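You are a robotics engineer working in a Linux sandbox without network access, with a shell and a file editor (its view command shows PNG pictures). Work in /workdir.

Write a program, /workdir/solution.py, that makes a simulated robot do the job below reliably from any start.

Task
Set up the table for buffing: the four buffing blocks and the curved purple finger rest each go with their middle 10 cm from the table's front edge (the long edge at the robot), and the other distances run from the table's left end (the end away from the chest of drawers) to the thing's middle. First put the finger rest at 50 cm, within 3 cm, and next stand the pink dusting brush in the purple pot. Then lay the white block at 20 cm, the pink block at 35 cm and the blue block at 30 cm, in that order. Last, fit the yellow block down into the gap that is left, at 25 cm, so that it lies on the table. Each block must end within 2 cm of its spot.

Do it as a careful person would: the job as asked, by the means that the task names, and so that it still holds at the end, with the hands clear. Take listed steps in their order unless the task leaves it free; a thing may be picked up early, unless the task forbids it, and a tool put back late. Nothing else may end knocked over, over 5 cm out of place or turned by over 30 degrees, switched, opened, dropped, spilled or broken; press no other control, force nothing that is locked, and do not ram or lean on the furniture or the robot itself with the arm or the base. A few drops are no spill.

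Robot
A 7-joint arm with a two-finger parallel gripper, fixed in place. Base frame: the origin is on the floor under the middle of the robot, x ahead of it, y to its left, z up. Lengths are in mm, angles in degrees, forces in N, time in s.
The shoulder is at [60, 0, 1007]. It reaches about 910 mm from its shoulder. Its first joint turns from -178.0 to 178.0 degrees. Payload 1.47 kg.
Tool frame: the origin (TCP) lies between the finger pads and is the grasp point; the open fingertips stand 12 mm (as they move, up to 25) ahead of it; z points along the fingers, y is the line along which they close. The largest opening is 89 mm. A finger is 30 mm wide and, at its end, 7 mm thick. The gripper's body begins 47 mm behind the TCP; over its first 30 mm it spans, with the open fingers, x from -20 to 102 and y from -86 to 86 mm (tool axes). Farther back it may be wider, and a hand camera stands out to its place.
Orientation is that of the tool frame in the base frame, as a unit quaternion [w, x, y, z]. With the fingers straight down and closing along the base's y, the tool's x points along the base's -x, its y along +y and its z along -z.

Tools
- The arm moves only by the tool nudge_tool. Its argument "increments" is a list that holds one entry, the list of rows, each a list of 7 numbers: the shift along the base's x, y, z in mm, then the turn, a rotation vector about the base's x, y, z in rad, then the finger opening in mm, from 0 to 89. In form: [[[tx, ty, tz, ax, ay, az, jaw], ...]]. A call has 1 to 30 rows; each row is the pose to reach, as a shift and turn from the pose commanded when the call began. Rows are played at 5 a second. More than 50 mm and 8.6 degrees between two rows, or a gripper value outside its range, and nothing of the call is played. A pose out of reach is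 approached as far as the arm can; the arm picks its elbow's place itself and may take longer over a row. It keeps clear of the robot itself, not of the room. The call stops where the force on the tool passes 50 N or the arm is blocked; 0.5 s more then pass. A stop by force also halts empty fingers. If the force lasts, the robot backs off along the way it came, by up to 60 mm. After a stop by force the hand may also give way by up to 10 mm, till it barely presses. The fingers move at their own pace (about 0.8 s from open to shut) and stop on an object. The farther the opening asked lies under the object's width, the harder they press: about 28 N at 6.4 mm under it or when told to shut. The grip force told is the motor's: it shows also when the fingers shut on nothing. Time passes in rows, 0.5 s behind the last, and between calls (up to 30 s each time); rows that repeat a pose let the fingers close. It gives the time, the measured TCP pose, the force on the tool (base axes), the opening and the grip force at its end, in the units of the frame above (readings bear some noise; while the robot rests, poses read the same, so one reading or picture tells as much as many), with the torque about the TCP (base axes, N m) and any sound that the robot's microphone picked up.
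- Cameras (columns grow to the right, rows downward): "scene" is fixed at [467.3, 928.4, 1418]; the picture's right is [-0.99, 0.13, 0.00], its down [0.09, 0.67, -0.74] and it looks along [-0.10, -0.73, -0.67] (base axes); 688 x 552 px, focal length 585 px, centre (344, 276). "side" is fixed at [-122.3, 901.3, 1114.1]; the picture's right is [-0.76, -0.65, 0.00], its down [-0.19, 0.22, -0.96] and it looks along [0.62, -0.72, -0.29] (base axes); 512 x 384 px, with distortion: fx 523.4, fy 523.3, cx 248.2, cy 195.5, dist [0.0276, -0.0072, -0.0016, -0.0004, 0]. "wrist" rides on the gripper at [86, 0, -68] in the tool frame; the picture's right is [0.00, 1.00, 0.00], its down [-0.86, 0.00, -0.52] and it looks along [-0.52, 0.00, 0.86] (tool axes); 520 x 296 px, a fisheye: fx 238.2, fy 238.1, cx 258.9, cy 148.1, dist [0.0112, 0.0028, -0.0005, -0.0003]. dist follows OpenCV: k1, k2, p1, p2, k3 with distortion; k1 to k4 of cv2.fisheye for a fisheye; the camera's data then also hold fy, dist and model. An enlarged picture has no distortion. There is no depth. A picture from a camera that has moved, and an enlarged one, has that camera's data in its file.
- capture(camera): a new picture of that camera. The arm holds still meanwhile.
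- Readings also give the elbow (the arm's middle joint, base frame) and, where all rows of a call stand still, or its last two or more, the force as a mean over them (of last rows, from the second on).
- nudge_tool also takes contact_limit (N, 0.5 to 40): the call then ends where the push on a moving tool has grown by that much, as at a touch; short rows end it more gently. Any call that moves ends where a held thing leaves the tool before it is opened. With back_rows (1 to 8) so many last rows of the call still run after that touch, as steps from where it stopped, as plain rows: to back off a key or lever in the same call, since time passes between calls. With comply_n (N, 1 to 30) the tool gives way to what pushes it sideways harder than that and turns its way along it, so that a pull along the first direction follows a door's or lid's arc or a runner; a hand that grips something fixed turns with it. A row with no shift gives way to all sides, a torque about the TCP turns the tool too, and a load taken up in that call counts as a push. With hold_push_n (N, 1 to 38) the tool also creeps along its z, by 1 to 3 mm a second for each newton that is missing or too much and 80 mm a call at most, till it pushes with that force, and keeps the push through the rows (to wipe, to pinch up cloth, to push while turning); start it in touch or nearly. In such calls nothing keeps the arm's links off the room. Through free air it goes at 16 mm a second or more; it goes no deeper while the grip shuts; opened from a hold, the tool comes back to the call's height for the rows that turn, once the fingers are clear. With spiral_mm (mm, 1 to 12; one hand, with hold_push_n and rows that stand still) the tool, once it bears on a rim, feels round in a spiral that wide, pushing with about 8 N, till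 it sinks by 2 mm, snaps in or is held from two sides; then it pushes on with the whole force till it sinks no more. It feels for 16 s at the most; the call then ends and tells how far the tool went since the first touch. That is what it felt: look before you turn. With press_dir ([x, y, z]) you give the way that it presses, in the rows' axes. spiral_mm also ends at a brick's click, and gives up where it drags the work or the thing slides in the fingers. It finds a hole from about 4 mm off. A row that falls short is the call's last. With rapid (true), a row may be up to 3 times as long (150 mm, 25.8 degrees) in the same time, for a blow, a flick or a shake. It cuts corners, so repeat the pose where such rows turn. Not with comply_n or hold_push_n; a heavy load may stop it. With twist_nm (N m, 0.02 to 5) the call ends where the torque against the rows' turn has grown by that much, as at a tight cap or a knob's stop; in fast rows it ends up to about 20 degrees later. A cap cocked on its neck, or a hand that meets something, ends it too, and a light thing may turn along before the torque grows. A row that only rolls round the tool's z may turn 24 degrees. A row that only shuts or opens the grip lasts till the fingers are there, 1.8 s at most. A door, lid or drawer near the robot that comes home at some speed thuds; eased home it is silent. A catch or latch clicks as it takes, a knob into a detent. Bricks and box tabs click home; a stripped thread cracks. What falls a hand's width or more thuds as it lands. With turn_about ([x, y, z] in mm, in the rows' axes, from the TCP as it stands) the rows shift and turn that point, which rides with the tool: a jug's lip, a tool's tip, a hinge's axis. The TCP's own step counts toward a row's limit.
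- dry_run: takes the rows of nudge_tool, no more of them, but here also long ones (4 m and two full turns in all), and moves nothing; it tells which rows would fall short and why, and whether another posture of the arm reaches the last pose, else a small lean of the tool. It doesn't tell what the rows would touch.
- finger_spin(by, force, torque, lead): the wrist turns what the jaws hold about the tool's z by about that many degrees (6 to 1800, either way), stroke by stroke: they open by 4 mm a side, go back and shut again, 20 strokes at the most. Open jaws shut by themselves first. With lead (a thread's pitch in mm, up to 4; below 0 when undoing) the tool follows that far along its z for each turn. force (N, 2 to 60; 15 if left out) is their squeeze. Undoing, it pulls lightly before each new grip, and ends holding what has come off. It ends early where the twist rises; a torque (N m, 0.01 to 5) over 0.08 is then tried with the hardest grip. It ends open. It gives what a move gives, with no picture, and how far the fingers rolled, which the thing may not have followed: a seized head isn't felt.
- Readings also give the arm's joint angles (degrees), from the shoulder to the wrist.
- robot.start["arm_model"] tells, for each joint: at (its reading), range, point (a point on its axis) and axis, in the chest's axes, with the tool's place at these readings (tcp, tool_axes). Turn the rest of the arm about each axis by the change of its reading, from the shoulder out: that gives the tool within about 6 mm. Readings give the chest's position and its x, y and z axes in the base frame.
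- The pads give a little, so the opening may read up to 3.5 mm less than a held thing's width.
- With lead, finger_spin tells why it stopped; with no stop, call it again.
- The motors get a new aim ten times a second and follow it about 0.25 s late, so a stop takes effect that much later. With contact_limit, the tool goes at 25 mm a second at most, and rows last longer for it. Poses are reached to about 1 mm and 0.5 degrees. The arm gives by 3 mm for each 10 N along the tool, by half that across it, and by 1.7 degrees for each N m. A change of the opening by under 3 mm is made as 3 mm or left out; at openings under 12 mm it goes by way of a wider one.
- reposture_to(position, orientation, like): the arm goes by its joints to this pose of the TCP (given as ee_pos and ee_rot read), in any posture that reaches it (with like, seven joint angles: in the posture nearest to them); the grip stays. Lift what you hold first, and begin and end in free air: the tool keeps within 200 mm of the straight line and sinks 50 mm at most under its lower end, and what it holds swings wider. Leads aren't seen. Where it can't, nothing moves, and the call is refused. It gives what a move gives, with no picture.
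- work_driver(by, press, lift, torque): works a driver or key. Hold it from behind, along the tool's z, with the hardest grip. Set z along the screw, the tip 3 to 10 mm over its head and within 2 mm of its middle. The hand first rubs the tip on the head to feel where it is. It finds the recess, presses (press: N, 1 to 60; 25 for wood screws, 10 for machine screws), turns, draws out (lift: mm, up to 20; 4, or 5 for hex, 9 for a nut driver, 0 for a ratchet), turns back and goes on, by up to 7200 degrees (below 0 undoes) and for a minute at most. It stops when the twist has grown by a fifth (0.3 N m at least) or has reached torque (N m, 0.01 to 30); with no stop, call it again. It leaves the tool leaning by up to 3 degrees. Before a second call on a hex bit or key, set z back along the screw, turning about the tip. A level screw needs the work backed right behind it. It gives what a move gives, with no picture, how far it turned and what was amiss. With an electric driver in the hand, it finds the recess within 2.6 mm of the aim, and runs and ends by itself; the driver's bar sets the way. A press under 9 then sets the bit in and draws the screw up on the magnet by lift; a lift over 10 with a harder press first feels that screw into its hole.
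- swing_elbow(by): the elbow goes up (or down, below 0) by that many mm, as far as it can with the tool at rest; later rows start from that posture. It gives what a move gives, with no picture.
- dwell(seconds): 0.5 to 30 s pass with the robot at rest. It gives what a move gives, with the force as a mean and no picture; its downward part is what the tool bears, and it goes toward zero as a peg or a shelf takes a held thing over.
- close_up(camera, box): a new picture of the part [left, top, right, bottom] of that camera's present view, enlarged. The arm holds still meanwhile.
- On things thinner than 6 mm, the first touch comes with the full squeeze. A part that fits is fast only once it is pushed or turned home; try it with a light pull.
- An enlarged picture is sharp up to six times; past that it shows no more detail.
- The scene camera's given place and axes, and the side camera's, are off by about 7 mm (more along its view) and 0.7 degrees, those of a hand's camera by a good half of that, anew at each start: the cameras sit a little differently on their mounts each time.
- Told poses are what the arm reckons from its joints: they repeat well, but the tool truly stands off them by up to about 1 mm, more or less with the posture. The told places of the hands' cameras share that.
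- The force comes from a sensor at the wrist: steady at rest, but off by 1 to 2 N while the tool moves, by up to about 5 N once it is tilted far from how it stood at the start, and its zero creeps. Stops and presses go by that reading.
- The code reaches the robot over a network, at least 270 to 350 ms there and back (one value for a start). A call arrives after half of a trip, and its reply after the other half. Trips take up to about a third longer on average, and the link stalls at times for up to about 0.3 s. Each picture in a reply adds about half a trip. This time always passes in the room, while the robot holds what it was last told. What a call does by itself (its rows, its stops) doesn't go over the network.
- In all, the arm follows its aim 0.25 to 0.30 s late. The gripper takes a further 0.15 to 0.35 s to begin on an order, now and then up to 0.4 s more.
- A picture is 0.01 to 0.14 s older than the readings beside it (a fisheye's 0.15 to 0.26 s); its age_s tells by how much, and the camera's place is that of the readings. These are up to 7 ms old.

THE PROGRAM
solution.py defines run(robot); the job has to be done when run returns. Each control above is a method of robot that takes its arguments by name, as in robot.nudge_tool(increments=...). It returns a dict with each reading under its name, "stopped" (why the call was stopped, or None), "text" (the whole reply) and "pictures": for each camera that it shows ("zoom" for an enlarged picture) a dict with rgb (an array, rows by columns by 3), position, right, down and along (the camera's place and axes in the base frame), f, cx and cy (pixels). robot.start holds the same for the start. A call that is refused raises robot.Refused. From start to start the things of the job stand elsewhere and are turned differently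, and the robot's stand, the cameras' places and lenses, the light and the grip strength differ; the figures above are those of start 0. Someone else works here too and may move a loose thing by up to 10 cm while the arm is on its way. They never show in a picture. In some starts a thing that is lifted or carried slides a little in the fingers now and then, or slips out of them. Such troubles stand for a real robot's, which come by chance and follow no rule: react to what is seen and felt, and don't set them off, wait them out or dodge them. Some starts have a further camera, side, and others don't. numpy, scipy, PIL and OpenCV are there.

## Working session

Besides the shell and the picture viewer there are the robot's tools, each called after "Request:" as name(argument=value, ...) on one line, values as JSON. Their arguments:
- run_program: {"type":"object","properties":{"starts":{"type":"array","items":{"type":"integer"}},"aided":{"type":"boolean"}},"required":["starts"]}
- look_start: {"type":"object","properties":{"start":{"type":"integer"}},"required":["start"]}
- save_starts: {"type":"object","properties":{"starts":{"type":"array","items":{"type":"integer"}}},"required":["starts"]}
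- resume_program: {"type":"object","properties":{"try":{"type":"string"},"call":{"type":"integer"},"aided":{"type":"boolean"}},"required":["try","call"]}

Start 0 reads:
clock: 0.0
ee_pos: [69.1, 377.8, 1059.6]
ee_rot: [0.0, 0.0, 1.0, 0.0]
ft_force: [0.0, 0.0, 0.0]
wrist_torque: [0.0, 0.0, 0.0]
gripper_width: 88.7
grasp_force: 0.1
joint angles: [87.4, -19.6, 1.0, 121.4, 0.3, 78.2, -91.7]
elbow: [57.0, -49.1, 1301.0]
chest position: [0.1, 0.0, 1007.1]
chest axes: [[1.0, 0.0, 0.0], [0.0, 1.0, 0.0], [0.0, 0.0, 1.0]]
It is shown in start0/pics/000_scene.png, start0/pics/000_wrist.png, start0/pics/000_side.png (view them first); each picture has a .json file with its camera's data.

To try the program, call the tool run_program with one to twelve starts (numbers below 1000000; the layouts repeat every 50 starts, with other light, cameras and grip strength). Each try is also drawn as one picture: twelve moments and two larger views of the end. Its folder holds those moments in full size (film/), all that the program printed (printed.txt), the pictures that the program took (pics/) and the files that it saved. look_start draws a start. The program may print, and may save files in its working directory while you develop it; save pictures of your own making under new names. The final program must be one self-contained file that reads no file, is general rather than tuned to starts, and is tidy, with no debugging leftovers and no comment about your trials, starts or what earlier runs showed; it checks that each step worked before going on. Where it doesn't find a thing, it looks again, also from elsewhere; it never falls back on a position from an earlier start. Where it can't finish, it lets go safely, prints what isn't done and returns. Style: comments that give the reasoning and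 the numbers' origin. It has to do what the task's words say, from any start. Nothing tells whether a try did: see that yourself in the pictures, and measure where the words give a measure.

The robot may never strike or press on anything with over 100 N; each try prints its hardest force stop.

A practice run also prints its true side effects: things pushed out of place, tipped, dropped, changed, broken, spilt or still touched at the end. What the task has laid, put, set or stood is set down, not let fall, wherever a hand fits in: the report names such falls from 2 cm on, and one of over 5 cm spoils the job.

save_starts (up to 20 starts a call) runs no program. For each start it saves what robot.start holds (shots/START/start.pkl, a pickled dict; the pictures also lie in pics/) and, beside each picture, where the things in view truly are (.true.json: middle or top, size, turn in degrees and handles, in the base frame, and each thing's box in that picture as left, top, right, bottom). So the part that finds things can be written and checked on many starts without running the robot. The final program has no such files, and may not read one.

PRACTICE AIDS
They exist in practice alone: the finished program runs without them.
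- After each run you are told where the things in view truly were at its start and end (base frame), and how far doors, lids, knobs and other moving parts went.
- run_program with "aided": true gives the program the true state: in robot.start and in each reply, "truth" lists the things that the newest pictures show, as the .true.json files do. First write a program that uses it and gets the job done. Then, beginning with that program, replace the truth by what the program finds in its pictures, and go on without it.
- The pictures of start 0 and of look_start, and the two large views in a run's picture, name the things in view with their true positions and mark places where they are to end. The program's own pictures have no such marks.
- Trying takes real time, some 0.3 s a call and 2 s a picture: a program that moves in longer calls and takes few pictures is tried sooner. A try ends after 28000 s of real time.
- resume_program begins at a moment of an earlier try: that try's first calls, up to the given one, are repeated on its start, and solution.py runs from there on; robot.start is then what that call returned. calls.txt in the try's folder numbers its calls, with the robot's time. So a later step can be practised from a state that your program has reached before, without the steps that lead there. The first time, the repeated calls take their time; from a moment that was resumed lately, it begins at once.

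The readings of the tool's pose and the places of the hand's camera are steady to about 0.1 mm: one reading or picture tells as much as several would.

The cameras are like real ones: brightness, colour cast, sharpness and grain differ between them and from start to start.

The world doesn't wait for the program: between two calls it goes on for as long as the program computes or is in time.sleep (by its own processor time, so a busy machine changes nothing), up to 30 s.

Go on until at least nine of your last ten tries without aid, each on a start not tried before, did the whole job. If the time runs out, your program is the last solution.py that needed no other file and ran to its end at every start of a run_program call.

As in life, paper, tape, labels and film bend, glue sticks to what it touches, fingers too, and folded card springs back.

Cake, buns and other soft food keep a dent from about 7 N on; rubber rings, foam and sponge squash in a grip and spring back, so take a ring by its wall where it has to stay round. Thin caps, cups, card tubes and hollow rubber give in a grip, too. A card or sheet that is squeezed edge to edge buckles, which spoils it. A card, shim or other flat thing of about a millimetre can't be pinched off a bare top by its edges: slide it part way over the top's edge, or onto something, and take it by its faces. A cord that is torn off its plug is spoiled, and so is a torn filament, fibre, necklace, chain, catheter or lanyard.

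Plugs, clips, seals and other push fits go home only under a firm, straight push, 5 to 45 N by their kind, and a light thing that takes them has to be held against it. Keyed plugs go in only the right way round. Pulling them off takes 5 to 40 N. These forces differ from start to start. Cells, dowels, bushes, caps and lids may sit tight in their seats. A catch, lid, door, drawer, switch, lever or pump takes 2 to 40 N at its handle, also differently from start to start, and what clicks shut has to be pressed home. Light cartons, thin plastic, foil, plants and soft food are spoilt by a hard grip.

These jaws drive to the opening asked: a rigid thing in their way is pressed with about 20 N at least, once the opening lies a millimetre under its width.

```bash
cd /workdir; ls -laR . | head -50; for f in start0/pics/*.json; do echo $f; cat $f; echo; done; nproc; python3 -V; free -g
```

```text
.:
total 16
drwxr-xr-x  4 agent agent 4096 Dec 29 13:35 .
drwxr-xr-x 22 root  root  4096 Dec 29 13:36 ..
drwxr-xr-x  2 agent agent 4096 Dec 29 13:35 pics
drwxr-xr-x  3 agent agent 4096 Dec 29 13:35 start0

./pics:
total 8
drwxr-xr-x 2 agent agent 4096 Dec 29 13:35 .
drwxr-xr-x 4 agent agent 4096 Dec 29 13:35 ..

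./start0:
total 12
drwxr-xr-x 3 agent agent 4096 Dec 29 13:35 .
drwxr-xr-x 4 agent agent 4096 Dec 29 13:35 ..
drwxr-xr-x 2 agent agent 4096 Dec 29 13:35 pics

./start0/pics:
total 1280
drwxr-xr-x 2 agent agent   4096 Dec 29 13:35 .
drwxr-xr-x 3 agent agent   4096 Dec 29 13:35 ..
-rw-r--r-- 1 agent agent    196 Jan  1  1970 000_scene.json
-rw-r--r-- 1 agent agent 721909 Jan  1  1970 000_scene.png
-rw-r--r-- 1 agent agent    276 Jan  1  1970 000_side.json
-rw-r--r-- 1 agent agent 347522 Jan  1  1970 000_side.png
-rw-r--r-- 1 agent agent    271 Jan  1  1970 000_wrist.json
-rw-r--r-- 1 agent agent 213259 Jan  1  1970 000_wrist.png
start0/pics/000_scene.json
{"position": [467.3, 928.4, 1418.0], "right": [-0.9909, 0.1345, 0.0], "down": [0.0905, 0.6666, -0.7399], "along": [-0.0995, -0.7331, -0.6728], "f": 584.9, "cx": 344.0, "cy": 276.0, "age_s": 0.032}
start0/pics/000_side.json
{"position": [-122.3, 901.3, 1114.1], "right": [-0.7581, -0.6522, 0.0], "down": [-0.191, 0.222, -0.9562], "along": [0.6236, -0.7248, -0.2928], "f": 523.4, "cx": 248.2, "cy": 195.5, "fy": 523.3, "dist": [0.0276, -0.0072, -0.0016, -0.0004, 0], "model": "radial", "age_s": 0.021}
start0/pics/000_wrist.json
{"position": [-16.8, 377.7, 1128.3], "right": [0.0003, 1.0, -0.0012], "down": [0.8552, 0.0003, 0.5183], "along": [0.5183, -0.0011, -0.8552], "f": 238.2, "cx": 258.9, "cy": 148.1, "fy": 238.1, "dist": [0.0112, 0.0028, -0.0005, -0.0003], "model": "fisheye", "age_s": 0.194}
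2
Python 3.13.15
               total        used        free      shared  buff/cache   available
Mem:               3           0           3           0           0           3
Swap:              0           0           0
```

View /workdir/start0/pics/000_scene.png

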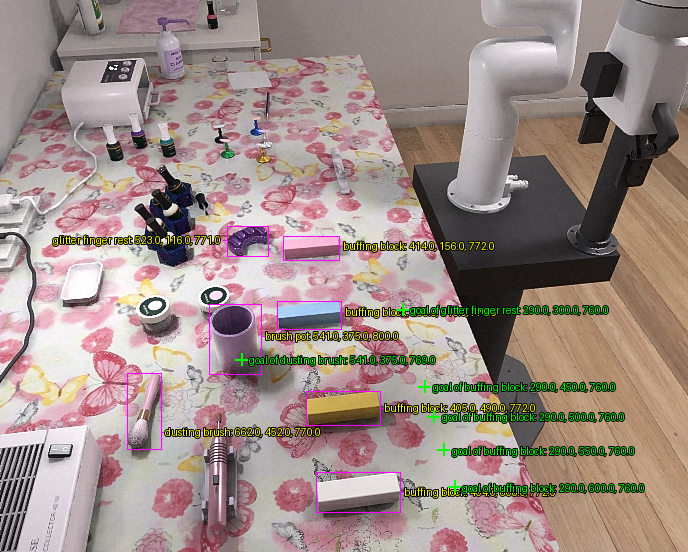

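View /workdir/start0/pics/000_wrist.png

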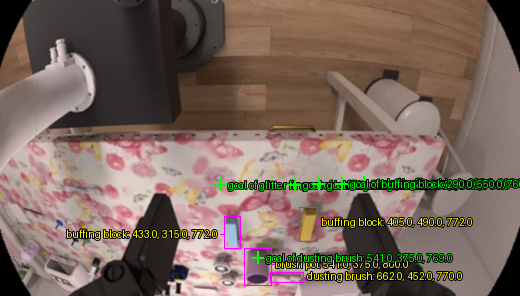

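View /workdir/start0/pics/000_side.png

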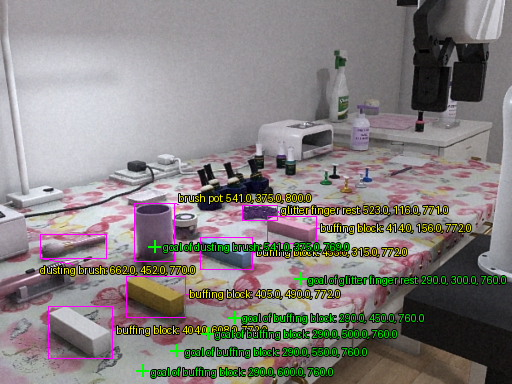

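Request:
save_starts(starts=[0,1,2,3,4,5,6,7,8,9,10,11,12,13,14,15,16,17,18,19])

```text
shots/0: start.pkl, pics/000_scene.true.json, pics/000_wrist.true.json, pics/000_side.true.json
shots/1: start.pkl, pics/000_scene.true.json, pics/000_wrist.true.json, pics/000_side.true.json
shots/2: start.pkl, pics/000_scene.true.json, pics/000_wrist.true.json, pics/000_side.true.json
shots/3: start.pkl, pics/000_scene.true.json, pics/000_wrist.true.json, pics/000_side.true.json
shots/4: start.pkl, pics/000_scene.true.json, pics/000_wrist.true.json, pics/000_side.true.json
shots/5: start.pkl, pics/000_scene.true.json, pics/000_wrist.true.json, pics/000_side.true.json
shots/6: start.pkl, pics/000_scene.true.json, pics/000_wrist.true.json, pics/000_side.true.json
shots/7: start.pkl, pics/000_scene.true.json, pics/000_wrist.true.json, pics/000_side.true.json
shots/8: start.pkl, pics/000_scene.true.json, pics/000_wrist.true.json, pics/000_side.true.json
shots/9: start.pkl, pics/000_scene.true.json, pics/000_wrist.true.json, pics/000_side.true.json
shots/10: start.pkl, pics/000_scene.true.json, pics/000_wrist.true.json, pics/000_side.true.json
shots/11: start.pkl, pics/000_scene.true.json, pics/000_wrist.true.json, pics/000_side.true.json
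shots/12: start.pkl, pics/000_scene.true.json, pics/000_wrist.true.json, pics/000_side.true.json
shots/13: start.pkl, pics/000_scene.true.json, pics/000_wrist.true.json, pics/000_side.true.json
shots/14: start.pkl, pics/000_scene.true.json, pics/000_wrist.true.json, pics/000_side.true.json
shots/15: start.pkl, pics/000_scene.true.json, pics/000_wrist.true.json, pics/000_side.true.json
shots/16: start.pkl, pics/000_scene.true.json, pics/000_wrist.true.json, pics/000_side.true.json
shots/17: start.pkl, pics/000_scene.true.json, pics/000_wrist.true.json, pics/000_side.true.json
shots/18: start.pkl, pics/000_scene.true.json, pics/000_wrist.true.json, pics/000_side.true.json
shots/19: start.pkl, pics/000_scene.true.json, pics/000_wrist.true.json, pics/000_side.true.json
```

Request:
look_start(start=1)

```text
clock: 0.0
ee_pos: [263.3, 455.2, 1120.4]
ee_rot: [0.0, 0.0, 1.0, 0.001]
ft_force: [0.0, 0.0, 0.0]
wrist_torque: [0.0, 0.0, 0.0]
gripper_width: 88.9
grasp_force: 0.1
joint angles: [65.0, 5.2, 1.0, 85.6, -0.1, 89.2, -114.0]
elbow: [92.2, 72.1, 1294.1]
chest position: [-0.0, -0.1, 1006.8]
chest axes: [[1.0, 0.0, 0.0], [0.0, 1.0, 0.0], [0.0, 0.0, 1.0]]
pictures: runs/002_start1/pics/000_scene.png, runs/002_start1/pics/000_wrist.png, runs/002_start1/pics/000_side.png
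```

```bash
cd /workdir; ls -R shots/0; cat shots/0/pics/*.true.json; python3 -c "
import pickle
d=pickle.load(open('shots/0/start.pkl','rb'))
for k,v in d.items():
    if k=='pictures':
        for c,p in v.items(): print(c,{a:(b.shape if a=='rgb' else b) for a,b in p.items()})
    else: print(k,v)
"; pip list 2>/dev/null
```

```text
shots/0:
pics
start.pkl

shots/0/pics:
000_scene.json
000_scene.png
000_scene.true.json
000_side.json
000_side.png
000_side.true.json
000_wrist.json
000_wrist.png
000_wrist.true.json
{"time_s": 0.0, "things": [{"name": "glitter finger rest", "centre": [523.0, 116.0, 771.0], "size": [70.0, 63.0, 22.0], "yaw": -114.0, "tilt": 0, "foot_top_z": [760.0, 782.0], "box": [227, 226, 268, 256]}, {"name": "table front strip", "top": [325.0, 50.0, 760.0], "size": [1440.0, 250.0], "yaw": -90.0}, {"name": "dusting brush", "centre": [662.0, 452.0, 770.0], "size": [114.0, 24.0, 25.0], "yaw": 83.0, "tilt": 18, "foot_top_z": [751.0, 788.0], "box": [127, 373, 161, 449]}, {"name": "brush pot", "centre": [541.0, 375.0, 800.0], "size": [62.0, 62.0, 80.0], "yaw": 161.0, "tilt": 0, "foot_top_z": [760.0, 840.0], "box": [209, 304, 261, 374]}, {"name": "buffing block", "centre": [404.0, 608.0, 772.0], "size": [95.0, 25.0, 25.0], "yaw": 0.0, "tilt": 0, "foot_top_z": [760.0, 785.0], "box": [316, 472, 400, 512]}, {"name": "buffing block", "centre": [414.0, 156.0, 772.0], "size": [95.0, 25.0, 25.0], "yaw": 0.0, "tilt": 0, "foot_top_z": [760.0, 785.0], "box": [283, 236, 339, 260]}, {"name": "buffing block", "centre": [433.0, 315.0, 772.0], "size": [95.0, 25.0, 25.0], "yaw": 0.0, "tilt": 0, "foot_top_z": [760.0, 785.0], "box": [277, 301, 341, 329]}, {"name": "buffing block", "centre": [405.0, 490.0, 772.0], "size": [95.0, 25.0, 25.0], "yaw": 0.0, "tilt": 0, "foot_top_z":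 [760.0, 785.0], "box": [306, 391, 380, 425]}]}{"time_s": 0.0, "things": [{"name": "glitter finger rest", "centre": [523.0, 116.0, 771.0], "size": [70.0, 63.0, 22.0], "yaw": -114.0, "tilt": 0, "foot_top_z": [760.0, 782.0], "box": [242, 205, 277, 220]}, {"name": "table front strip", "top": [325.0, 50.0, 760.0], "size": [1440.0, 250.0], "yaw": -90.0}, {"name": "dusting brush", "centre": [662.0, 452.0, 770.0], "size": [114.0, 24.0, 25.0], "yaw": 83.0, "tilt": 18, "foot_top_z": [751.0, 788.0], "box": [40, 234, 106, 258]}, {"name": "brush pot", "centre": [541.0, 375.0, 800.0], "size": [62.0, 62.0, 80.0], "yaw": 161.0, "tilt": 0, "foot_top_z": [760.0, 840.0], "box": [134, 203, 174, 261]}, {"name": "buffing block", "centre": [404.0, 608.0, 772.0], "size": [95.0, 25.0, 25.0], "yaw": 0.0, "tilt": 0, "foot_top_z": [760.0, 785.0], "box": [48, 306, 112, 358]}, {"name": "buffing block", "centre": [414.0, 156.0, 772.0], "size": [95.0, 25.0, 25.0], "yaw": 0.0, "tilt": 0, "foot_top_z": [760.0, 785.0], "box": [267, 216, 316, 243]}, {"name": "buffing block", "centre": [433.0, 315.0, 772.0], "size": [95.0, 25.0, 25.0], "yaw": 0.0, "tilt": 0, "foot_top_z": [760.0, 785.0], "box": [200, 237, 252, 269]}, {"name": "buffing block", "centre": [405.0, 490.0, 772.0], "size": [95.0, 25.0, 25.0], "yaw": 0.0, "tilt": 0, "foot_top_z": [760.0, 785.0], "box": [126, 276, 185, 317]}]}{"time_s": 0.0, "things": [{"name": "glitter finger rest", "centre": [523.0, 116.0, 771.0], "size": [70.0, 63.0, 22.0], "yaw": -114.0, "tilt": 0, "foot_top_z": [760.0, 782.0]}, {"name": "table front strip", "top": [325.0, 50.0, 760.0], "size": [1440.0, 250.0], "yaw": -90.0}, {"name": "dusting brush", "centre": [662.0, 452.0, 770.0], "size": [114.0, 24.0, 25.0], "yaw": 83.0, "tilt": 18, "foot_top_z": [751.0, 788.0], "box": [270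, 272, 303, 282]}, {"name": "brush pot", "centre": [541.0, 375.0, 800.0], "size": [62.0, 62.0, 80.0], "yaw": 161.0, "tilt": 0, "foot_top_z": [760.0, 840.0], "box": [244, 248, 271, 285]}, {"name": "buffing block", "centre": [404.0, 608.0, 772.0], "size": [95.0, 25.0, 25.0], "yaw": 0.0, "tilt": 0, "foot_top_z": [760.0, 785.0]}, {"name": "buffing block", "centre": [414.0, 156.0, 772.0], "size": [95.0, 25.0, 25.0], "yaw": 0.0, "tilt": 0, "foot_top_z": [760.0, 785.0]}, {"name": "buffing block", "centre": [433.0, 315.0, 772.0], "size": [95.0, 25.0, 25.0], "yaw": 0.0, "tilt": 0, "foot_top_z": [760.0, 785.0], "box": [224, 216, 240, 248]}, {"name": "buffing block", "centre": [405.0, 490.0, 772.0], "size": [95.0, 25.0, 25.0], "yaw": 0.0, "tilt": 0, "foot_top_z": [760.0, 785.0], "box": [299, 207, 317, 241]}]}stopped None
text clock: 0.0
ee_pos: [69.1, 377.8, 1059.6]
ee_rot: [0.0, 0.0, 1.0, 0.0]
ft_force: [0.0, 0.0, 0.0]
wrist_torque: [0.0, 0.0, 0.0]
gripper_width: 88.7
grasp_force: 0.1
joint angles: [87.4, -19.6, 1.0, 121.4, 0.3, 78.2, -91.7]
elbow: [57.0, -49.1, 1301.0]
chest position: [0.1, 0.0, 1007.1]
chest axes: [[1.0, 0.0, 0.0], [0.0, 1.0, 0.0], [0.0, 0.0, 1.0]]
clock 0.0
ee_pos [69.1, 377.8, 1059.6]
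ee_rot [0.0, 0.0, 1.0, 0.0]
ft_force [0.0, 0.0, 0.0]
wrist_torque [0.0, 0.0, 0.0]
gripper_width 88.7
grasp_force 0.1
joint angles [87.4, -19.6, 1.0, 121.4, 0.3, 78.2, -91.7]
elbow [57.0, -49.1, 1301.0]
chest position [0.1, 0.0, 1007.1]
chest axes [[1.0, 0.0, 0.0], [0.0, 1.0, 0.0], [0.0, 0.0, 1.0]]
scene {'position': array([ 467.3,  928.4, 1418. ]), 'right': array([-0.9909,  0.1345,  0.    ]), 'down': array([ 0.0905,  0.6666, -0.7399]), 'along': array([-0.0995, -0.7331, -0.6728]), 'f': 584.9, 'cx': 344.0, 'cy': 276.0, 'age_s': 0.032, 'rgb': (552, 688, 3)}
wrist {'position': array([ -16.8,  377.7, 1128.3]), 'right': array([ 3.0e-04,  1.0e+00, -1.2e-03]), 'down': array([8.552e-01, 3.000e-04, 5.183e-01]), 'along': array([ 0.5183, -0.0011, -0.8552]), 'f': 238.2, 'cx': 258.9, 'cy': 148.1, 'fy': 238.1, 'dist': array([ 0.0112,  0.0028, -0.0005, -0.0003]), 'model': 'fisheye', 'age_s': 0.194, 'rgb': (296, 520, 3)}
side {'position': array([-122.3,  901.3, 1114.1]), 'right': array([-0.7581, -0.6522,  0.    ]), 'down': array([-0.191 ,  0.222 , -0.9562]), 'along': array([ 0.6236, -0.7248, -0.2928]), 'f': 523.4, 'cx': 248.2, 'cy': 195.5, 'fy': 523.3, 'dist': array([ 0.0276, -0.0072, -0.0016, -0.0004,  0.    ]), 'model': 'radial', 'age_s': 0.021, 'rgb': (384, 512, 3)}
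arm_model {'at': [87.42, -19.63, 1.0, 121.41, 0.33, 78.24, -91.7], 'range': [[-175.0, 175.0], [-116.0, 118.0], [-175.0, 175.0], [-3.0, 181.0], [-175.0, 175.0], [-95.0, 178.0], [-175.0, 175.0]], 'point': [[60.0, 0.0, 0.0], [60.0, 0.0, 0.0], [55.6, -98.3, 276.0], [56.9, -48.9, 293.6], [66.9, 302.1, 299.5], [66.9, 302.1, 299.5], [69.1, 378.0, 202.5]], 'axis': [[0.0, 0.0, 1.0], [-0.999, 0.045, 0.0], [-0.0151, -0.3356, 0.9419], [-0.9996, 0.0285, -0.0059], [0.0291, 0.9785, -0.2042], [-0.9996, 0.0297, -0.0002], [0.0002, -0.0005, -1.0]], 'slides': [False, False, False, False, False, False, False], 'tcp': [69.1, 377.9, 52.7], 'tool_axes': [[-1.0, 0.0001, -0.0002], [0.0001, 1.0, -0.0005], [0.0002, -0.0005, -1.0]]}
```

View /workdir/runs/002_start1/pics/000_scene.png

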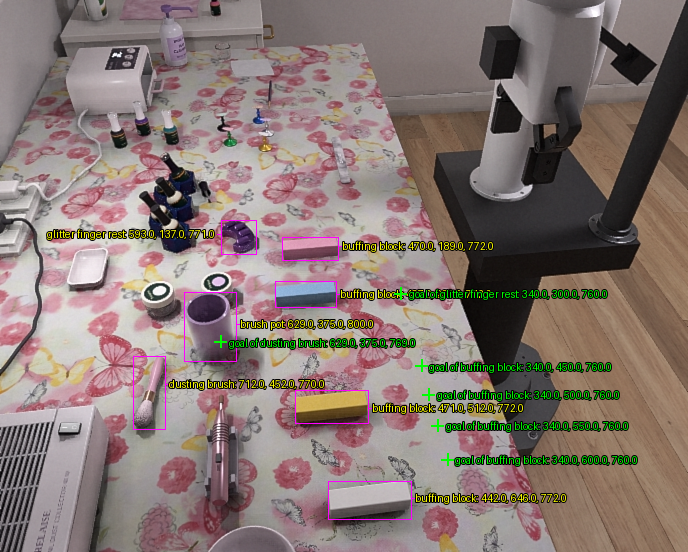

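View /workdir/runs/002_start1/pics/000_wrist.png

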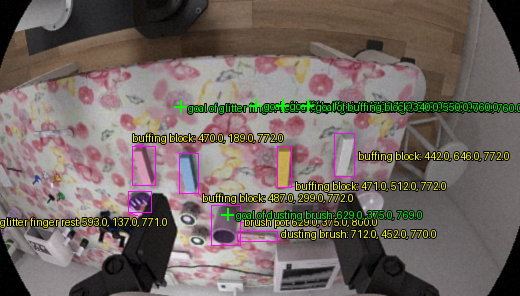

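Request:
save_starts(starts=[20,21,22,23,24,25,26,27,28,29,30,31,32,33,34,35,36,37])

```text
shots/20: start.pkl, pics/000_scene.true.json, pics/000_wrist.true.json, pics/000_side.true.json
shots/21: start.pkl, pics/000_scene.true.json, pics/000_wrist.true.json, pics/000_side.true.json
shots/22: start.pkl, pics/000_scene.true.json, pics/000_wrist.true.json, pics/000_side.true.json
shots/23: start.pkl, pics/000_scene.true.json, pics/000_wrist.true.json, pics/000_side.true.json
shots/24: start.pkl, pics/000_scene.true.json, pics/000_wrist.true.json, pics/000_side.true.json
shots/25: start.pkl, pics/000_scene.true.json, pics/000_wrist.true.json, pics/000_side.true.json
shots/26: start.pkl, pics/000_scene.true.json, pics/000_wrist.true.json, pics/000_side.true.json
shots/27: start.pkl, pics/000_scene.true.json, pics/000_wrist.true.json, pics/000_side.true.json
shots/28: start.pkl, pics/000_scene.true.json, pics/000_wrist.true.json, pics/000_side.true.json
shots/29: start.pkl, pics/000_scene.true.json, pics/000_wrist.true.json, pics/000_side.true.json
shots/30: start.pkl, pics/000_scene.true.json, pics/000_wrist.true.json, pics/000_side.true.json
shots/31: start.pkl, pics/000_scene.true.json, pics/000_wrist.true.json, pics/000_side.true.json
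shots/32: start.pkl, pics/000_scene.true.json, pics/000_wrist.true.json, pics/000_side.true.json
shots/33: start.pkl, pics/000_scene.true.json, pics/000_wrist.true.json, pics/000_side.true.json
shots/34: start.pkl, pics/000_scene.true.json, pics/000_wrist.true.json, pics/000_side.true.json
shots/35: start.pkl, pics/000_scene.true.json, pics/000_wrist.true.json, pics/000_side.true.json
shots/36: start.pkl, pics/000_scene.true.json, pics/000_wrist.true.json, pics/000_side.true.json
shots/37: start.pkl, pics/000_scene.true.json, pics/000_wrist.true.json, pics/000_side.true.json
```

```bash
cd /workdir; cat > tab.py <<'E'
import json,pickle,glob,os,sys
for s in sorted(int(x) for x in os.listdir('shots')):
    d=pickle.load(open(f'shots/{s}/start.pkl','rb'))
    t=json.load(open(f'shots/{s}/pics/000_scene.true.json'))['things']
    out=[]
    for x in t:
        out.append(f"{x['name'].split()[-1][:5]} {[int(v) for v in x.get('centre',x.get('top'))]} {x['yaw']:.0f}")
    print(s,d['ee_pos'],list(d['pictures']),d['pictures']['scene']['position'],d['pictures']['scene']['f'],d['chest position'])
    print('     ',' | '.join(out))
    print('     ',[x['size'] for x in t])
E
python3 tab.py
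```

```text
0 [69.1, 377.8, 1059.6] ['scene', 'wrist', 'side'] [ 467.3  928.4 1418. ] 584.9 [0.1, 0.0, 1007.1]
      rest [523, 116, 771] -114 | strip [325, 50, 760] -90 | brush [662, 452, 770] 83 | pot [541, 375, 800] 161 | block [404, 608, 772] 0 | block [414, 156, 772] 0 | block [433, 315, 772] 0 | block [405, 490, 772] 0
      [[70.0, 63.0, 22.0], [1440.0, 250.0], [114.0, 24.0, 25.0], [62.0, 62.0, 80.0], [95.0, 25.0, 25.0], [95.0, 25.0, 25.0], [95.0, 25.0, 25.0], [95.0, 25.0, 25.0]]
1 [263.3, 455.2, 1120.4] ['scene', 'wrist', 'side'] [ 519.7  964.8 1444.1] 588.9 [-0.0, -0.1, 1006.8]
      rest [593, 137, 771] 149 | strip [375, 50, 760] -90 | brush [712, 452, 770] 83 | pot [629, 375, 800] -161 | block [442, 646, 772] 0 | block [470, 189, 772] 0 | block [487, 299, 772] 0 | block [471, 512, 772] 0
      [[70.0, 63.0, 22.0], [1440.0, 250.0], [114.0, 24.0, 25.0], [62.0, 62.0, 80.0], [95.0, 25.0, 25.0], [95.0, 25.0, 25.0], [95.0, 25.0, 25.0], [95.0, 25.0, 25.0]]Traceback (most recent call last):
  File "/workdir/tab.py", line 7, in <module>
    out.append(f"{x['name'].split()[-1][:5]} {[int(v) for v in x.get('centre',x.get('top'))]} {x['yaw']:.0f}")
                                                                                               ~^^^^^^^
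KeyError: 'yaw'
```

```bash
cd /workdir; cat shots/2/pics/000_scene.true.json; echo; cat > tab.py <<'E'
import json,pickle,glob,os,sys
for s in sorted(int(x) for x in os.listdir('shots')):
    d=pickle.load(open(f'shots/{s}/start.pkl','rb'))
    t=json.load(open(f'shots/{s}/pics/000_scene.true.json'))['things']
    out=[]
    for x in t:
        out.append(f"{x['name'].split()[-1][:5]} {[int(v) for v in x.get('centre',x.get('top',[]))]} {x.get('yaw')}")
    print(s,d['ee_pos'],list(d['pictures']),d['pictures']['scene']['position'],d['pictures']['scene']['f'],d['chest position'][2])
    print('     ',' | '.join(out))
E
python3 tab.py
```

```text
{"time_s": 0.0, "things": [{"name": "glitter finger rest", "centre": [525.0, 69.0, 771.0], "size": [70.0, 63.0, 22.0], "yaw": -178.0, "tilt": 0, "foot_top_z": [760.0, 782.0], "box": [363, 193, 392, 222]}, {"name": "table front strip", "top": [325.0, 50.0, 760.0], "size": [1440.0, 250.0], "yaw": -90.0}, {"name": "dusting brush", "centre": [662.0, 452.0, 770.0], "size": [114.0, 24.0, 25.0], "yaw": 83.0, "tilt": 18, "foot_top_z": [751.0, 788.0], "box": [165, 270, 221, 308]}, {"name": "brush pot", "centre": [550.0, 380.0, 800.0], "size": [62.0, 62.0, 80.0], "yaw": -90.0, "tilt": 0, "foot_top_z": [760.0, 840.0], "box": [248, 250, 287, 307]}, {"name": "buffing block", "centre": [412.0, 700.0, 772.0], "size": [95.0, 25.0, 25.0], "yaw": 0.0, "tilt": 0, "foot_top_z": [760.0, 785.0], "box": [160, 442, 225, 501]}, {"name": "buffing block", "centre": [422.0, 219.0, 772.0], "size": [95.0, 25.0, 25.0], "yaw": 0.0, "tilt": 0, "foot_top_z": [760.0, 785.0], "box": [355, 250, 406, 287]}, {"name": "buffing block", "centre": [445.0, 424.0, 772.0], "size": [95.0, 25.0, 25.0], "yaw": 0.0, "tilt": 0, "foot_top_z": [760.0, 785.0], "box": [273, 311, 328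, 355]}, {"name": "buffing block", "centre": [405.0, 490.0, 772.0], "size": [95.0, 25.0, 25.0], "yaw": 0.0, "tilt": 0, "foot_top_z": [760.0, 785.0], "box": [266, 347, 323, 395]}, {"name": "desk lamp head", "centre": [745.0, 207.0, 1230.0], "moves": "turns", "axis": [0.0, -1.0, 0.0], "pivot": [745.0, 360.0, 1230.0], "now": 0.0, "shut_open": [-45.0, 45.0]}, {"name": "emery board", "centre": [330.0, -100.0, 762.0], "size": [178.0, 19.0, 4.0], "yaw": -90.0, "tilt": 0, "foot_top_z": [760.0, 764.0], "box": [477, 182, 520, 228]}]}
0 [69.1, 377.8, 1059.6] ['scene', 'wrist', 'side'] [ 467.3  928.4 1418. ] 584.9 1007.1
      rest [523, 116, 771] -114.0 | strip [325, 50, 760] -90.0 | brush [662, 452, 770] 83.0 | pot [541, 375, 800] 161.0 | block [404, 608, 772] 0.0 | block [414, 156, 772] 0.0 | block [433, 315, 772] 0.0 | block [405, 490, 772] 0.0
1 [263.3, 455.2, 1120.4] ['scene', 'wrist', 'side'] [ 519.7  964.8 1444.1] 588.9 1006.8
      rest [593, 137, 771] 149.0 | strip [375, 50, 760] -90.0 | brush [712, 452, 770] 83.0 | pot [629, 375, 800] -161.0 | block [442, 646, 772] 0.0 | block [470, 189, 772] 0.0 | block [487, 299, 772] 0.0 | block [471, 512, 772] 0.0
2 [354.1, 112.1, 1154.6] ['scene', 'wrist', 'side'] [  29.   880.7 1529.1] 592.5 1006.9
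      rest [525, 69, 771] -178.0 | strip [325, 50, 760] -90.0 | brush [662, 452, 770] 83.0 | pot [550, 380, 800] -90.0 | block [412, 700, 772] 0.0 | block [422, 219, 772] 0.0 | block [445, 424, 772] 0.0 | block [405, 490, 772] 0.0 | head [745, 207, 1230] None | board [330, -100, 762] -90.0
3 [238.8, 420.2, 1154.5] ['scene', 'wrist', 'side'] [ 608.6 -476.9 1405.4] 618.2 1007.0
      rest [516, 17, 771] 72.0 | strip [325, 50, 760] -90.0 | brush [662, 452, 770] 83.0 | pot [528, 364, 800] -3.0 | block [437, 644, 772] 0.0 | block [415, 205, 772] 0.0 | block [433, 390, 772] 0.0 | block [405, 490, 772] 0.0
4 [387.6, 57.9, 1072.5] ['scene', 'wrist', 'side'] [ 258.6  699.5 1618.5] 544.9 1006.9
      rest [573, -55, 771] -146.0 | strip [375, 50, 760] -90.0 | brush [712, 452, 770] 83.0 | pot [585, 366, 800] -9.0 | block [498, 595, 772] 0.0 | block [484, 193, 772] 0.0 | block [461, 297, 772] 0.0 | block [455, 490, 772] 0.0 | board [380, -100, 762] -90.0 | tip [536, -166, 796] -28.0 | stand [535, -165, 777] -28.0 | cap [709, 50, 809] -60.0 | cap [654, -2, 769] 15.0 | cap [710, 132, 809] -49.0 | tip [529, -225, 796] -10.0 | cap [708, -32, 808] -68.0
5 [330.3, 324.1, 1160.7] ['scene', 'wrist', 'side'] [ 404.4 -488.6 1459.5] 658.9 1007.3
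      rest [574, -4, 771] -2.0 | strip [375, 100, 760] -90.0 | brush [712, 502, 770] 83.0 | pot [600, 430, 800] -90.0 | block [449, 613, 772] 0.0 | block [464, 264, 772] 0.0 | block [447, 400, 772] 0.0 | block [455, 540, 772] 0.0
6 [344.4, 408.3, 1132.0] ['scene', 'wrist', 'side'] [ 335.8 -553.1 1440.9] 649.0 1007.0
      rest [524, -80, 771] 49.0 | strip [325, 0, 760] -90.0 | brush [662, 402, 770] 83.0 | pot [550, 330, 800] -90.0 | block [391, 551, 772] 0.0 | block [404, 159, 772] 0.0 | block [434, 240, 772] 0.0 | block [400, 469, 772] 0.0 | bit [565, 441, 783] None | switc [565, 532, 794] None | drill [565, 520, 783] -90.0 | cradl [565, 520, 771] -90.0
7 [273.7, 399.2, 1097.5] ['scene', 'wrist', 'side'] [ 630.2 -546.5 1744.1] 758.3 1007.0
      rest [522, 110, 771] -104.0 | strip [325, 100, 760] -90.0 | brush [662, 502, 770] 83.0 | pot [564, 424, 800] -174.0 | block [412, 655, 772] 0.0 | block [430, 260, 772] 0.0 | block [394, 415, 772] 0.0 | block [425, 563, 772] 0.0 | lid [575, 325, 788] -75.0
8 [125.1, 372.4, 1098.4] ['scene', 'wrist', 'side'] [ 779.4 -139.4 1592.3] 553.2 1007.0
      rest [577, 32, 771] 89.0 | strip [375, 50, 760] -90.0 | brush [712, 452, 770] 83.0 | pot [621, 365, 800] 7.0 | block [499, 602, 772] 0.0 | block [493, 182, 772] 0.0 | block [493, 405, 772] 0.0 | block [453, 473, 772] 0.0
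9 [329.6, 254.6, 1155.7] ['scene', 'wrist', 'side'] [ 769.   638.8 1590.4] 631.5 1007.0
      rest [537, 111, 771] 27.0 | strip [325, 0, 760] -90.0 | brush [662, 402, 770] 83.0 | pot [591, 330, 800] -178.0 | block [392, 593, 772] 0.0 | block [411, 177, 772] 0.0 | block [414, 323, 772] 0.0 | block [405, 440, 772] 0.0 | head [745, 157, 1230] None | lid [575, 225, 788] -75.0
10 [241.7, 413.3, 1115.4] ['scene', 'wrist', 'side'] [ 683.1 -216.7 1638.3] 567.8 1007.0
      rest [519, -27, 771] -95.0 | strip [325, 0, 760] -90.0 | brush [662, 402, 770] 83.0 | pot [534, 336, 800] -42.0 | block [434, 592, 772] 0.0 | block [436, 131, 772] 0.0 | block [421, 345, 772] 0.0 | block [405, 440, 772] 0.0
11 [40.5, 460.7, 1135.5] ['scene', 'wrist', 'side'] [ 844.4 -214.2 1394.4] 593.4 1007.1
      rest [569, 181, 771] -71.0 | strip [375, 100, 760] -90.0 | brush [712, 502, 770] 83.0 | pot [636, 453, 800] -111.0 | block [452, 678, 772] 0.0 | block [462, 270, 772] 0.0 | block [499, 427, 772] 0.0 | block [456, 554, 772] 0.0
12 [203.5, 467.6, 1114.5] ['scene', 'wrist', 'side'] [ 790.5 -313.1 1433.8] 553.1 1006.9
      rest [621, 39, 771] 2.0 | strip [375, 0, 760] -90.0 | brush [712, 402, 770] 83.0 | pot [609, 316, 800] 34.0 | block [487, 589, 772] 0.0 | block [468, 128, 772] 0.0 | block [495, 360, 772] 0.0 | block [455, 440, 772] 0.0
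13 [233.7, 387.0, 1122.6] ['scene', 'wrist', 'side'] [ 250.1  901.5 1383.8] 625.7 1006.9
      rest [571, 76, 771] 136.0 | strip [375, 0, 760] -90.0 | brush [712, 402, 770] 83.0 | pot [600, 330, 800] -90.0 | block [476, 519, 772] 0.0 | block [480, 160, 772] 0.0 | block [489, 258, 772] 0.0 | block [454, 449, 772] 0.0
14 [5.7, 389.3, 1134.7] ['scene', 'wrist', 'side'] [ 436.9  962.2 1449.1] 551.2 1006.9
      rest [528, 95, 771] 7.0 | strip [325, 50, 760] -90.0 | brush [662, 452, 770] 83.0 | pot [550, 380, 800] -90.0 | block [413, 602, 772] 0.0 | block [430, 201, 772] 0.0 | block [433, 296, 772] 0.0 | block [422, 514, 772] 0.0
15 [363.6, 154.8, 1126.5] ['scene', 'wrist', 'side'] [ 157.7  817.5 1495.8] 611.3 1007.3
      rest [580, 24, 771] 95.0 | strip [375, 50, 760] -90.0 | brush [712, 452, 770] 83.0 | pot [624, 377, 800] -114.0 | block [453, 571, 772] 0.0 | block [484, 195, 772] 0.0 | block [473, 353, 772] 0.0 | block [455, 490, 772] 0.0 | lid [625, 275, 788] -75.0 | board [380, -100, 762] -90.0
16 [370.9, 123.9, 1063.3] ['scene', 'wrist', 'side'] [ 896.9 -161.6 1377.7] 585.4 1007.1
      rest [532, 142, 771] -64.0 | strip [325, 100, 760] -90.0 | brush [662, 502, 770] 83.0 | pot [560, 433, 800] -141.0 | block [400, 652, 772] 0.0 | block [428, 228, 772] 0.0 | block [445, 363, 772] 0.0 | block [411, 557, 772] 0.0 | board [330, -50, 762] -90.0 | tip [486, -116, 796] -28.0 | cap [659, 100, 809] -60.0 | cap [660, 182, 809] -49.0 | cap [604, 48, 769] 15.0 | bottl [653, 100, 795] -60.0 | cap [658, 18, 808] -68.0 | lid [575, 325, 788] -75.0
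17 [375.4, 64.7, 1114.1] ['scene', 'wrist', 'side'] [  59.6  664.  1671.2] 587.6 1007.0
      rest [527, -13, 771] 167.0 | strip [325, 50, 760] -90.0 | brush [662, 452, 770] 83.0 | pot [552, 412, 800] 74.0 | block [419, 671, 772] 0.0 | block [426, 179, 772] 0.0 | block [440, 328, 772] 0.0 | block [419, 492, 772] 0.0 | board [330, -100, 762] -90.0 | tip [486, -166, 796] -28.0 | cap [659, 50, 809] -60.0 | head [745, 207, 1230] None | cap [660, 132, 809] -49.0 | cap [658, -32, 808] -68.0 | cap [604, -2, 769] 15.0 | bottl [653, 50, 795] -60.0
18 [384.9, 72.6, 1105.1] ['scene', 'wrist', 'side'] [  98.3  999.8 1354.1] 595.5 1007.0
      rest [519, 83, 771] -88.0 | strip [325, 50, 760] -90.0 | brush [662, 452, 770] 83.0 | pot [561, 417, 800] -88.0 | block [388, 681, 772] 0.0 | block [385, 175, 772] 0.0 | block [427, 335, 772] 0.0 | block [401, 535, 772] 0.0 | board [330, -100, 762] -90.0 | cap [659, 50, 809] -60.0 | cap [660, 132, 809] -49.0 | tip [486, -166, 796] -28.0 | head [745, 207, 1230] None | cap [658, -32, 808] -68.0 | bottl [653, 50, 795] -60.0 | cap [604, -2, 769] 15.0
19 [294.8, 419.4, 1121.2] ['scene', 'wrist', 'side'] [ 728.1  -73.6 1602.4] 590.2 1007.0
      rest [526, 144, 771] -32.0 | strip [325, 100, 760] -90.0 | brush [662, 502, 770] 83.0 | pot [569, 438, 800] -169.0 | block [398, 653, 772] 0.0 | block [418, 244, 772] 0.0 | block [444, 461, 772] 0.0 | block [420, 543, 772] 0.0 | lid [575, 325, 788] -75.0
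20 [168.7, 451.3, 1141.4] ['scene', 'wrist', 'side'] [ 704.8 -261.8 1460. ] 608.1 1007.1
      rest [560, 148, 771] 2.0 | strip [325, 50, 760] -90.0 | brush [662, 452, 770] 83.0 | pot [550, 380, 800] -90.0 | block [420, 562, 772] 0.0 | block [430, 210, 772] 0.0 | block [412, 296, 772] 0.0 | block [408, 508, 772] 0.0
21 [124.8, 492.2, 1078.9] ['scene', 'wrist', 'side'] [ 705.1  824.7 1472.4] 592.1 1006.9
      rest [550, 113, 771] -33.0 | strip [325, 50, 760] -90.0 | brush [662, 452, 770] 83.0 | pot [584, 398, 800] 33.0 | block [418, 635, 772] 0.0 | block [442, 178, 772] 0.0 | block [434, 312, 772] 0.0 | block [422, 530, 772] 0.0
22 [439.4, 120.7, 1054.6] ['scene', 'wrist', 'side'] [ -76.6 1075.4 1514.6] 758.3 1006.9
      rest [558, 33, 771] 97.0 | strip [325, -50, 760] -90.0 | brush [662, 352, 770] 83.0 | pot [536, 289, 800] 116.0 | block [417, 492, 772] 0.0 | block [430, 110, 772] 0.0 | block [438, 202, 772] 0.0 | block [419, 435, 772] 0.0 | lid [575, 175, 788] -75.0 | jar [575, 175, 775] -75.0 | cap [660, 32, 809] -49.0 | bottl [654, 32, 795] -49.0 | head [745, 107, 1230] None | lid [665, 185, 788] -65.0 | cap [683, -10, 809] -96.0 | cap [659, -50, 809] -60.0
23 [362.3, 147.9, 1091.8] ['scene', 'wrist', 'side'] [ 692.6  953.9 1394.7] 606.9 1006.9
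      rest [555, 161, 771] -38.0 | strip [325, 50, 760] -90.0 | brush [662, 452, 770] 83.0 | pot [587, 402, 800] -20.0 | block [416, 681, 772] 0.0 | block [430, 210, 772] 0.0 | block [438, 341, 772] 0.0 | block [405, 490, 772] 0.0 | lid [575, 275, 788] -75.0 | cap [660, 132, 809] -49.0 | jar [575, 275, 775] -75.0 | head [745, 207, 1230] None | board [330, -100, 762] -90.0 | cap [659, 50, 809] -60.0 | bottl [654, 132, 795] -49.0 | cap [683, 90, 809] -96.0
24 [161.8, 328.0, 1066.4] ['scene', 'wrist', 'side'] [ 625.4 -162.1 1545.8] 621.9 1007.0
      rest [589, 164, 771] -170.0 | strip [375, 50, 760] -90.0 | brush [712, 452, 770] 83.0 | pot [610, 388, 800] 108.0 | block [470, 589, 772] 0.0 | block [477, 235, 772] 0.0 | block [462, 325, 772] 0.0 | block [452, 467, 772] 0.0
25 [421.3, 327.4, 1136.3] ['scene', 'wrist', 'side'] [  43.7  803.8 1511.3] 705.6 1006.8
      rest [540, 159, 771] -35.0 | strip [325, 100, 760] -90.0 | brush [662, 502, 770] 83.0 | pot [580, 429, 800] -137.0 | block [432, 632, 772] 0.0 | block [418, 274, 772] 0.0 | block [433, 436, 772] 0.0 | block [405, 517, 772] 0.0 | lid [575, 325, 788] -75.0 | jar [575, 325, 775] -75.0 | cap [660, 182, 809] -49.0 | lid [665, 335, 788] -65.0 | bit [565, 541, 783] None | jar [665, 335, 775] -65.0 | bottl [654, 182, 795] -49.0
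26 [269.4, 333.1, 1086.3] ['scene', 'wrist', 'side'] [ 658.3 -293.4 1479.2] 615.0 1007.0
      rest [532, 73, 771] -101.0 | strip [325, 0, 760] -90.0 | brush [662, 402, 770] 83.0 | pot [578, 303, 800] 89.0 | block [414, 494, 772] 0.0 | block [425, 137, 772] 0.0 | block [437, 363, 772] 0.0 | block [418, 415, 772] 0.0 | bit [565, 441, 783] None | lid [575, 225, 788] -75.0 | drawe [396, 400, 662] None
27 [463.0, 1.3, 1125.4] ['scene', 'wrist', 'side'] [1000.8 -700.9 1447.8] 576.8 1007.0
      rest [197, -552, 771] -142.0 | strip [100, -325, 760] 180.0 | brush [502, -662, 770] -7.0 | pot [444, -581, 800] 164.0 | block [772, -418, 772] -90.0 | block [260, -430, 772] -90.0 | block [481, -430, 772] -90.0 | block [548, -406, 772] -90.0
28 [209.9, 473.9, 1125.3] ['scene', 'wrist', 'side'] [ 665.3  903.8 1454. ] 568.6 1007.0
      rest [521, 60, 771] 150.0 | strip [325, 100, 760] -90.0 | brush [662, 502, 770] 83.0 | pot [550, 430, 800] -90.0 | block [427, 631, 772] 0.0 | block [430, 260, 772] 0.0 | block [444, 470, 772] 0.0 | block [405, 540, 772] 0.0
29 [348.8, 250.2, 1115.9] ['scene', 'wrist', 'side'] [ 264.9  910.8 1492.8] 533.7 1007.2
      rest [526, -50, 771] 128.0 | strip [325, 50, 760] -90.0 | brush [662, 452, 770] 83.0 | pot [533, 382, 800] -101.0 | block [411, 627, 772] 0.0 | block [430, 210, 772] 0.0 | block [421, 340, 772] 0.0 | block [415, 499, 772] 0.0 | lid [575, 275, 788] -75.0 | jar [575, 275, 775] -75.0 | head [745, 207, 1230] None | cap [660, 132, 809] -49.0
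30 [402.8, 307.4, 1081.9] ['scene', 'wrist', 'side'] [ 609.6  781.7 1575.1] 521.6 1007.0
      rest [520, 25, 771] 88.0 | strip [325, 50, 760] -90.0 | brush [662, 452, 770] 83.0 | pot [589, 380, 800] 17.0 | block [444, 641, 772] 0.0 | block [442, 154, 772] 0.0 | block [424, 303, 772] 0.0 | block [423, 514, 772] 0.0 | lid [575, 275, 788] -75.0 | jar [575, 275, 775] -75.0 | head [745, 207, 1230] None | bit [565, 491, 783] None | lid [665, 285, 788] -65.0 | jar [665, 285, 775] -65.0 | cap [660, 132, 809] -49.0 | bottl [654, 132, 795] -49.0
31 [338.0, 227.2, 1151.7] ['scene', 'wrist', 'side'] [ 401.8 -381.8 1634.6] 617.2 1007.1
      rest [520, -70, 771] 35.0 | strip [325, 0, 760] -90.0 | brush [662, 402, 770] 83.0 | pot [550, 330, 800] -90.0 | block [430, 560, 772] 0.0 | block [402, 194, 772] 0.0 | block [401, 259, 772] 0.0 | block [412, 454, 772] 0.0 | head [745, 157, 1230] None | lid [575, 225, 788] -75.0 | jar [575, 225, 775] -75.0
32 [148.9, 373.9, 1131.1] ['scene', 'wrist', 'side'] [ 122.4  941.4 1463.5] 590.5 1007.0
      rest [568, 112, 771] 97.0 | strip [375, 50, 760] -90.0 | brush [712, 452, 770] 83.0 | pot [621, 383, 800] 51.0 | block [446, 699, 772] 0.0 | block [460, 235, 772] 0.0 | block [472, 416, 772] 0.0 | block [464, 504, 772] 0.0
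33 [14.7, 391.7, 1065.3] ['scene', 'wrist', 'side'] [  61.3  836.  1485.7] 596.2 1007.0
      rest [516, 141, 771] 148.0 | strip [325, 50, 760] -90.0 | brush [662, 452, 770] 83.0 | pot [555, 397, 800] -142.0 | block [430, 610, 772] 0.0 | block [433, 247, 772] 0.0 | block [417, 359, 772] 0.0 | block [405, 490, 772] 0.0
34 [372.0, 33.5, 1103.8] ['scene', 'wrist', 'side'] [   8.2  837.  1397.6] 640.1 1006.9
      rest [514, 87, 771] -74.0 | strip [325, 50, 760] -90.0 | brush [662, 452, 770] 83.0 | pot [550, 380, 800] -90.0 | block [415, 610, 772] 0.0 | block [420, 176, 772] 0.0 | block [425, 421, 772] 0.0 | block [420, 522, 772] 0.0 | board [330, -100, 762] -90.0 | tip [486, -166, 796] -28.0 | cap [659, 50, 809] -60.0 | stand [485, -165, 777] -28.0 | cap [658, -32, 808] -68.0 | cap [604, -2, 769] 15.0 | tip [479, -225, 796] -10.0 | cap [660, 132, 809] -49.0
35 [467.2, 258.7, 1136.9] ['scene', 'wrist', 'side'] [ 558.4  895.8 1443. ] 596.2 1007.0
      rest [555, 60, 771] -105.0 | strip [325, 0, 760] -90.0 | brush [662, 402, 770] 83.0 | pot [537, 328, 800] 94.0 | block [437, 585, 772] 0.0 | block [442, 140, 772] 0.0 | block [437, 371, 772] 0.0 | block [413, 417, 772] 0.0 | head [745, 157, 1230] None | lid [575, 225, 788] -75.0 | jar [575, 225, 775] -75.0 | lid [665, 235, 788] -65.0 | cap [660, 82, 809] -49.0 | bit [565, 441, 783] None | jar [665, 235, 775] -65.0 | bottl [654, 82, 795] -49.0
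36 [158.8, 505.9, 1098.3] ['scene', 'wrist', 'side'] [ 429.7  790.5 1617.4] 500.8 1007.0
      rest [558, 32, 771] -5.0 | strip [375, 100, 760] -90.0 | brush [712, 502, 770] 83.0 | pot [554, 424, 800] -178.0 | block [464, 638, 772] 0.0 | block [480, 238, 772] 0.0 | block [498, 482, 772] 0.0 | block [469, 529, 772] 0.0
37 [194.0, 373.7, 1122.8] ['scene', 'wrist', 'side'] [ 785.2  652.6 1551.4] 586.5 1006.9
      rest [540, 160, 771] -50.0 | strip [325, 50, 760] -90.0 | brush [662, 452, 770] 83.0 | pot [548, 390, 800] -110.0 | block [430, 596, 772] 0.0 | block [430, 210, 772] 0.0 | block [418, 407, 772] 0.0 | block [422, 482, 772] 0.0
```

```bash
cd /workdir; mkdir -p v; cat > sheet.py <<'E'
import pickle,sys,cv2,numpy as np
cam=sys.argv[1]; out=sys.argv[2]; cols=int(sys.argv[3]); sc=float(sys.argv[4]); ss=[int(x) for x in sys.argv[5:]]
ims=[]
for s in ss:
    d=pickle.load(open(f'shots/{s}/start.pkl','rb'))
    im=d['pictures'][cam]['rgb'][:,:,::-1].copy()
    im=cv2.resize(im,None,fx=sc,fy=sc,interpolation=cv2.INTER_AREA)
    cv2.putText(im,str(s),(5,25),0,0.9,(0,255,0),2); ims.append(im)
H=max(i.shape[0] for i in ims);W=max(i.shape[1] for i in ims)
rows=(len(ims)+cols-1)//cols
S=np.zeros((rows*H,cols*W,3),np.uint8)
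for k,i in enumerate(ims): S[k//cols*H:k//cols*H+i.shape[0],k%cols*W:k%cols*W+i.shape[1]]=i
cv2.imwrite(out,S)
E
python3 sheet.py scene v/s1.png 3 0.9 2 3 4 8 11 22 27 17 7; python3 sheet.py wrist v/w1.png 3 1 2 3 4 8 11 22 27 17 7 25 35 37
```

```text
(no output)
```

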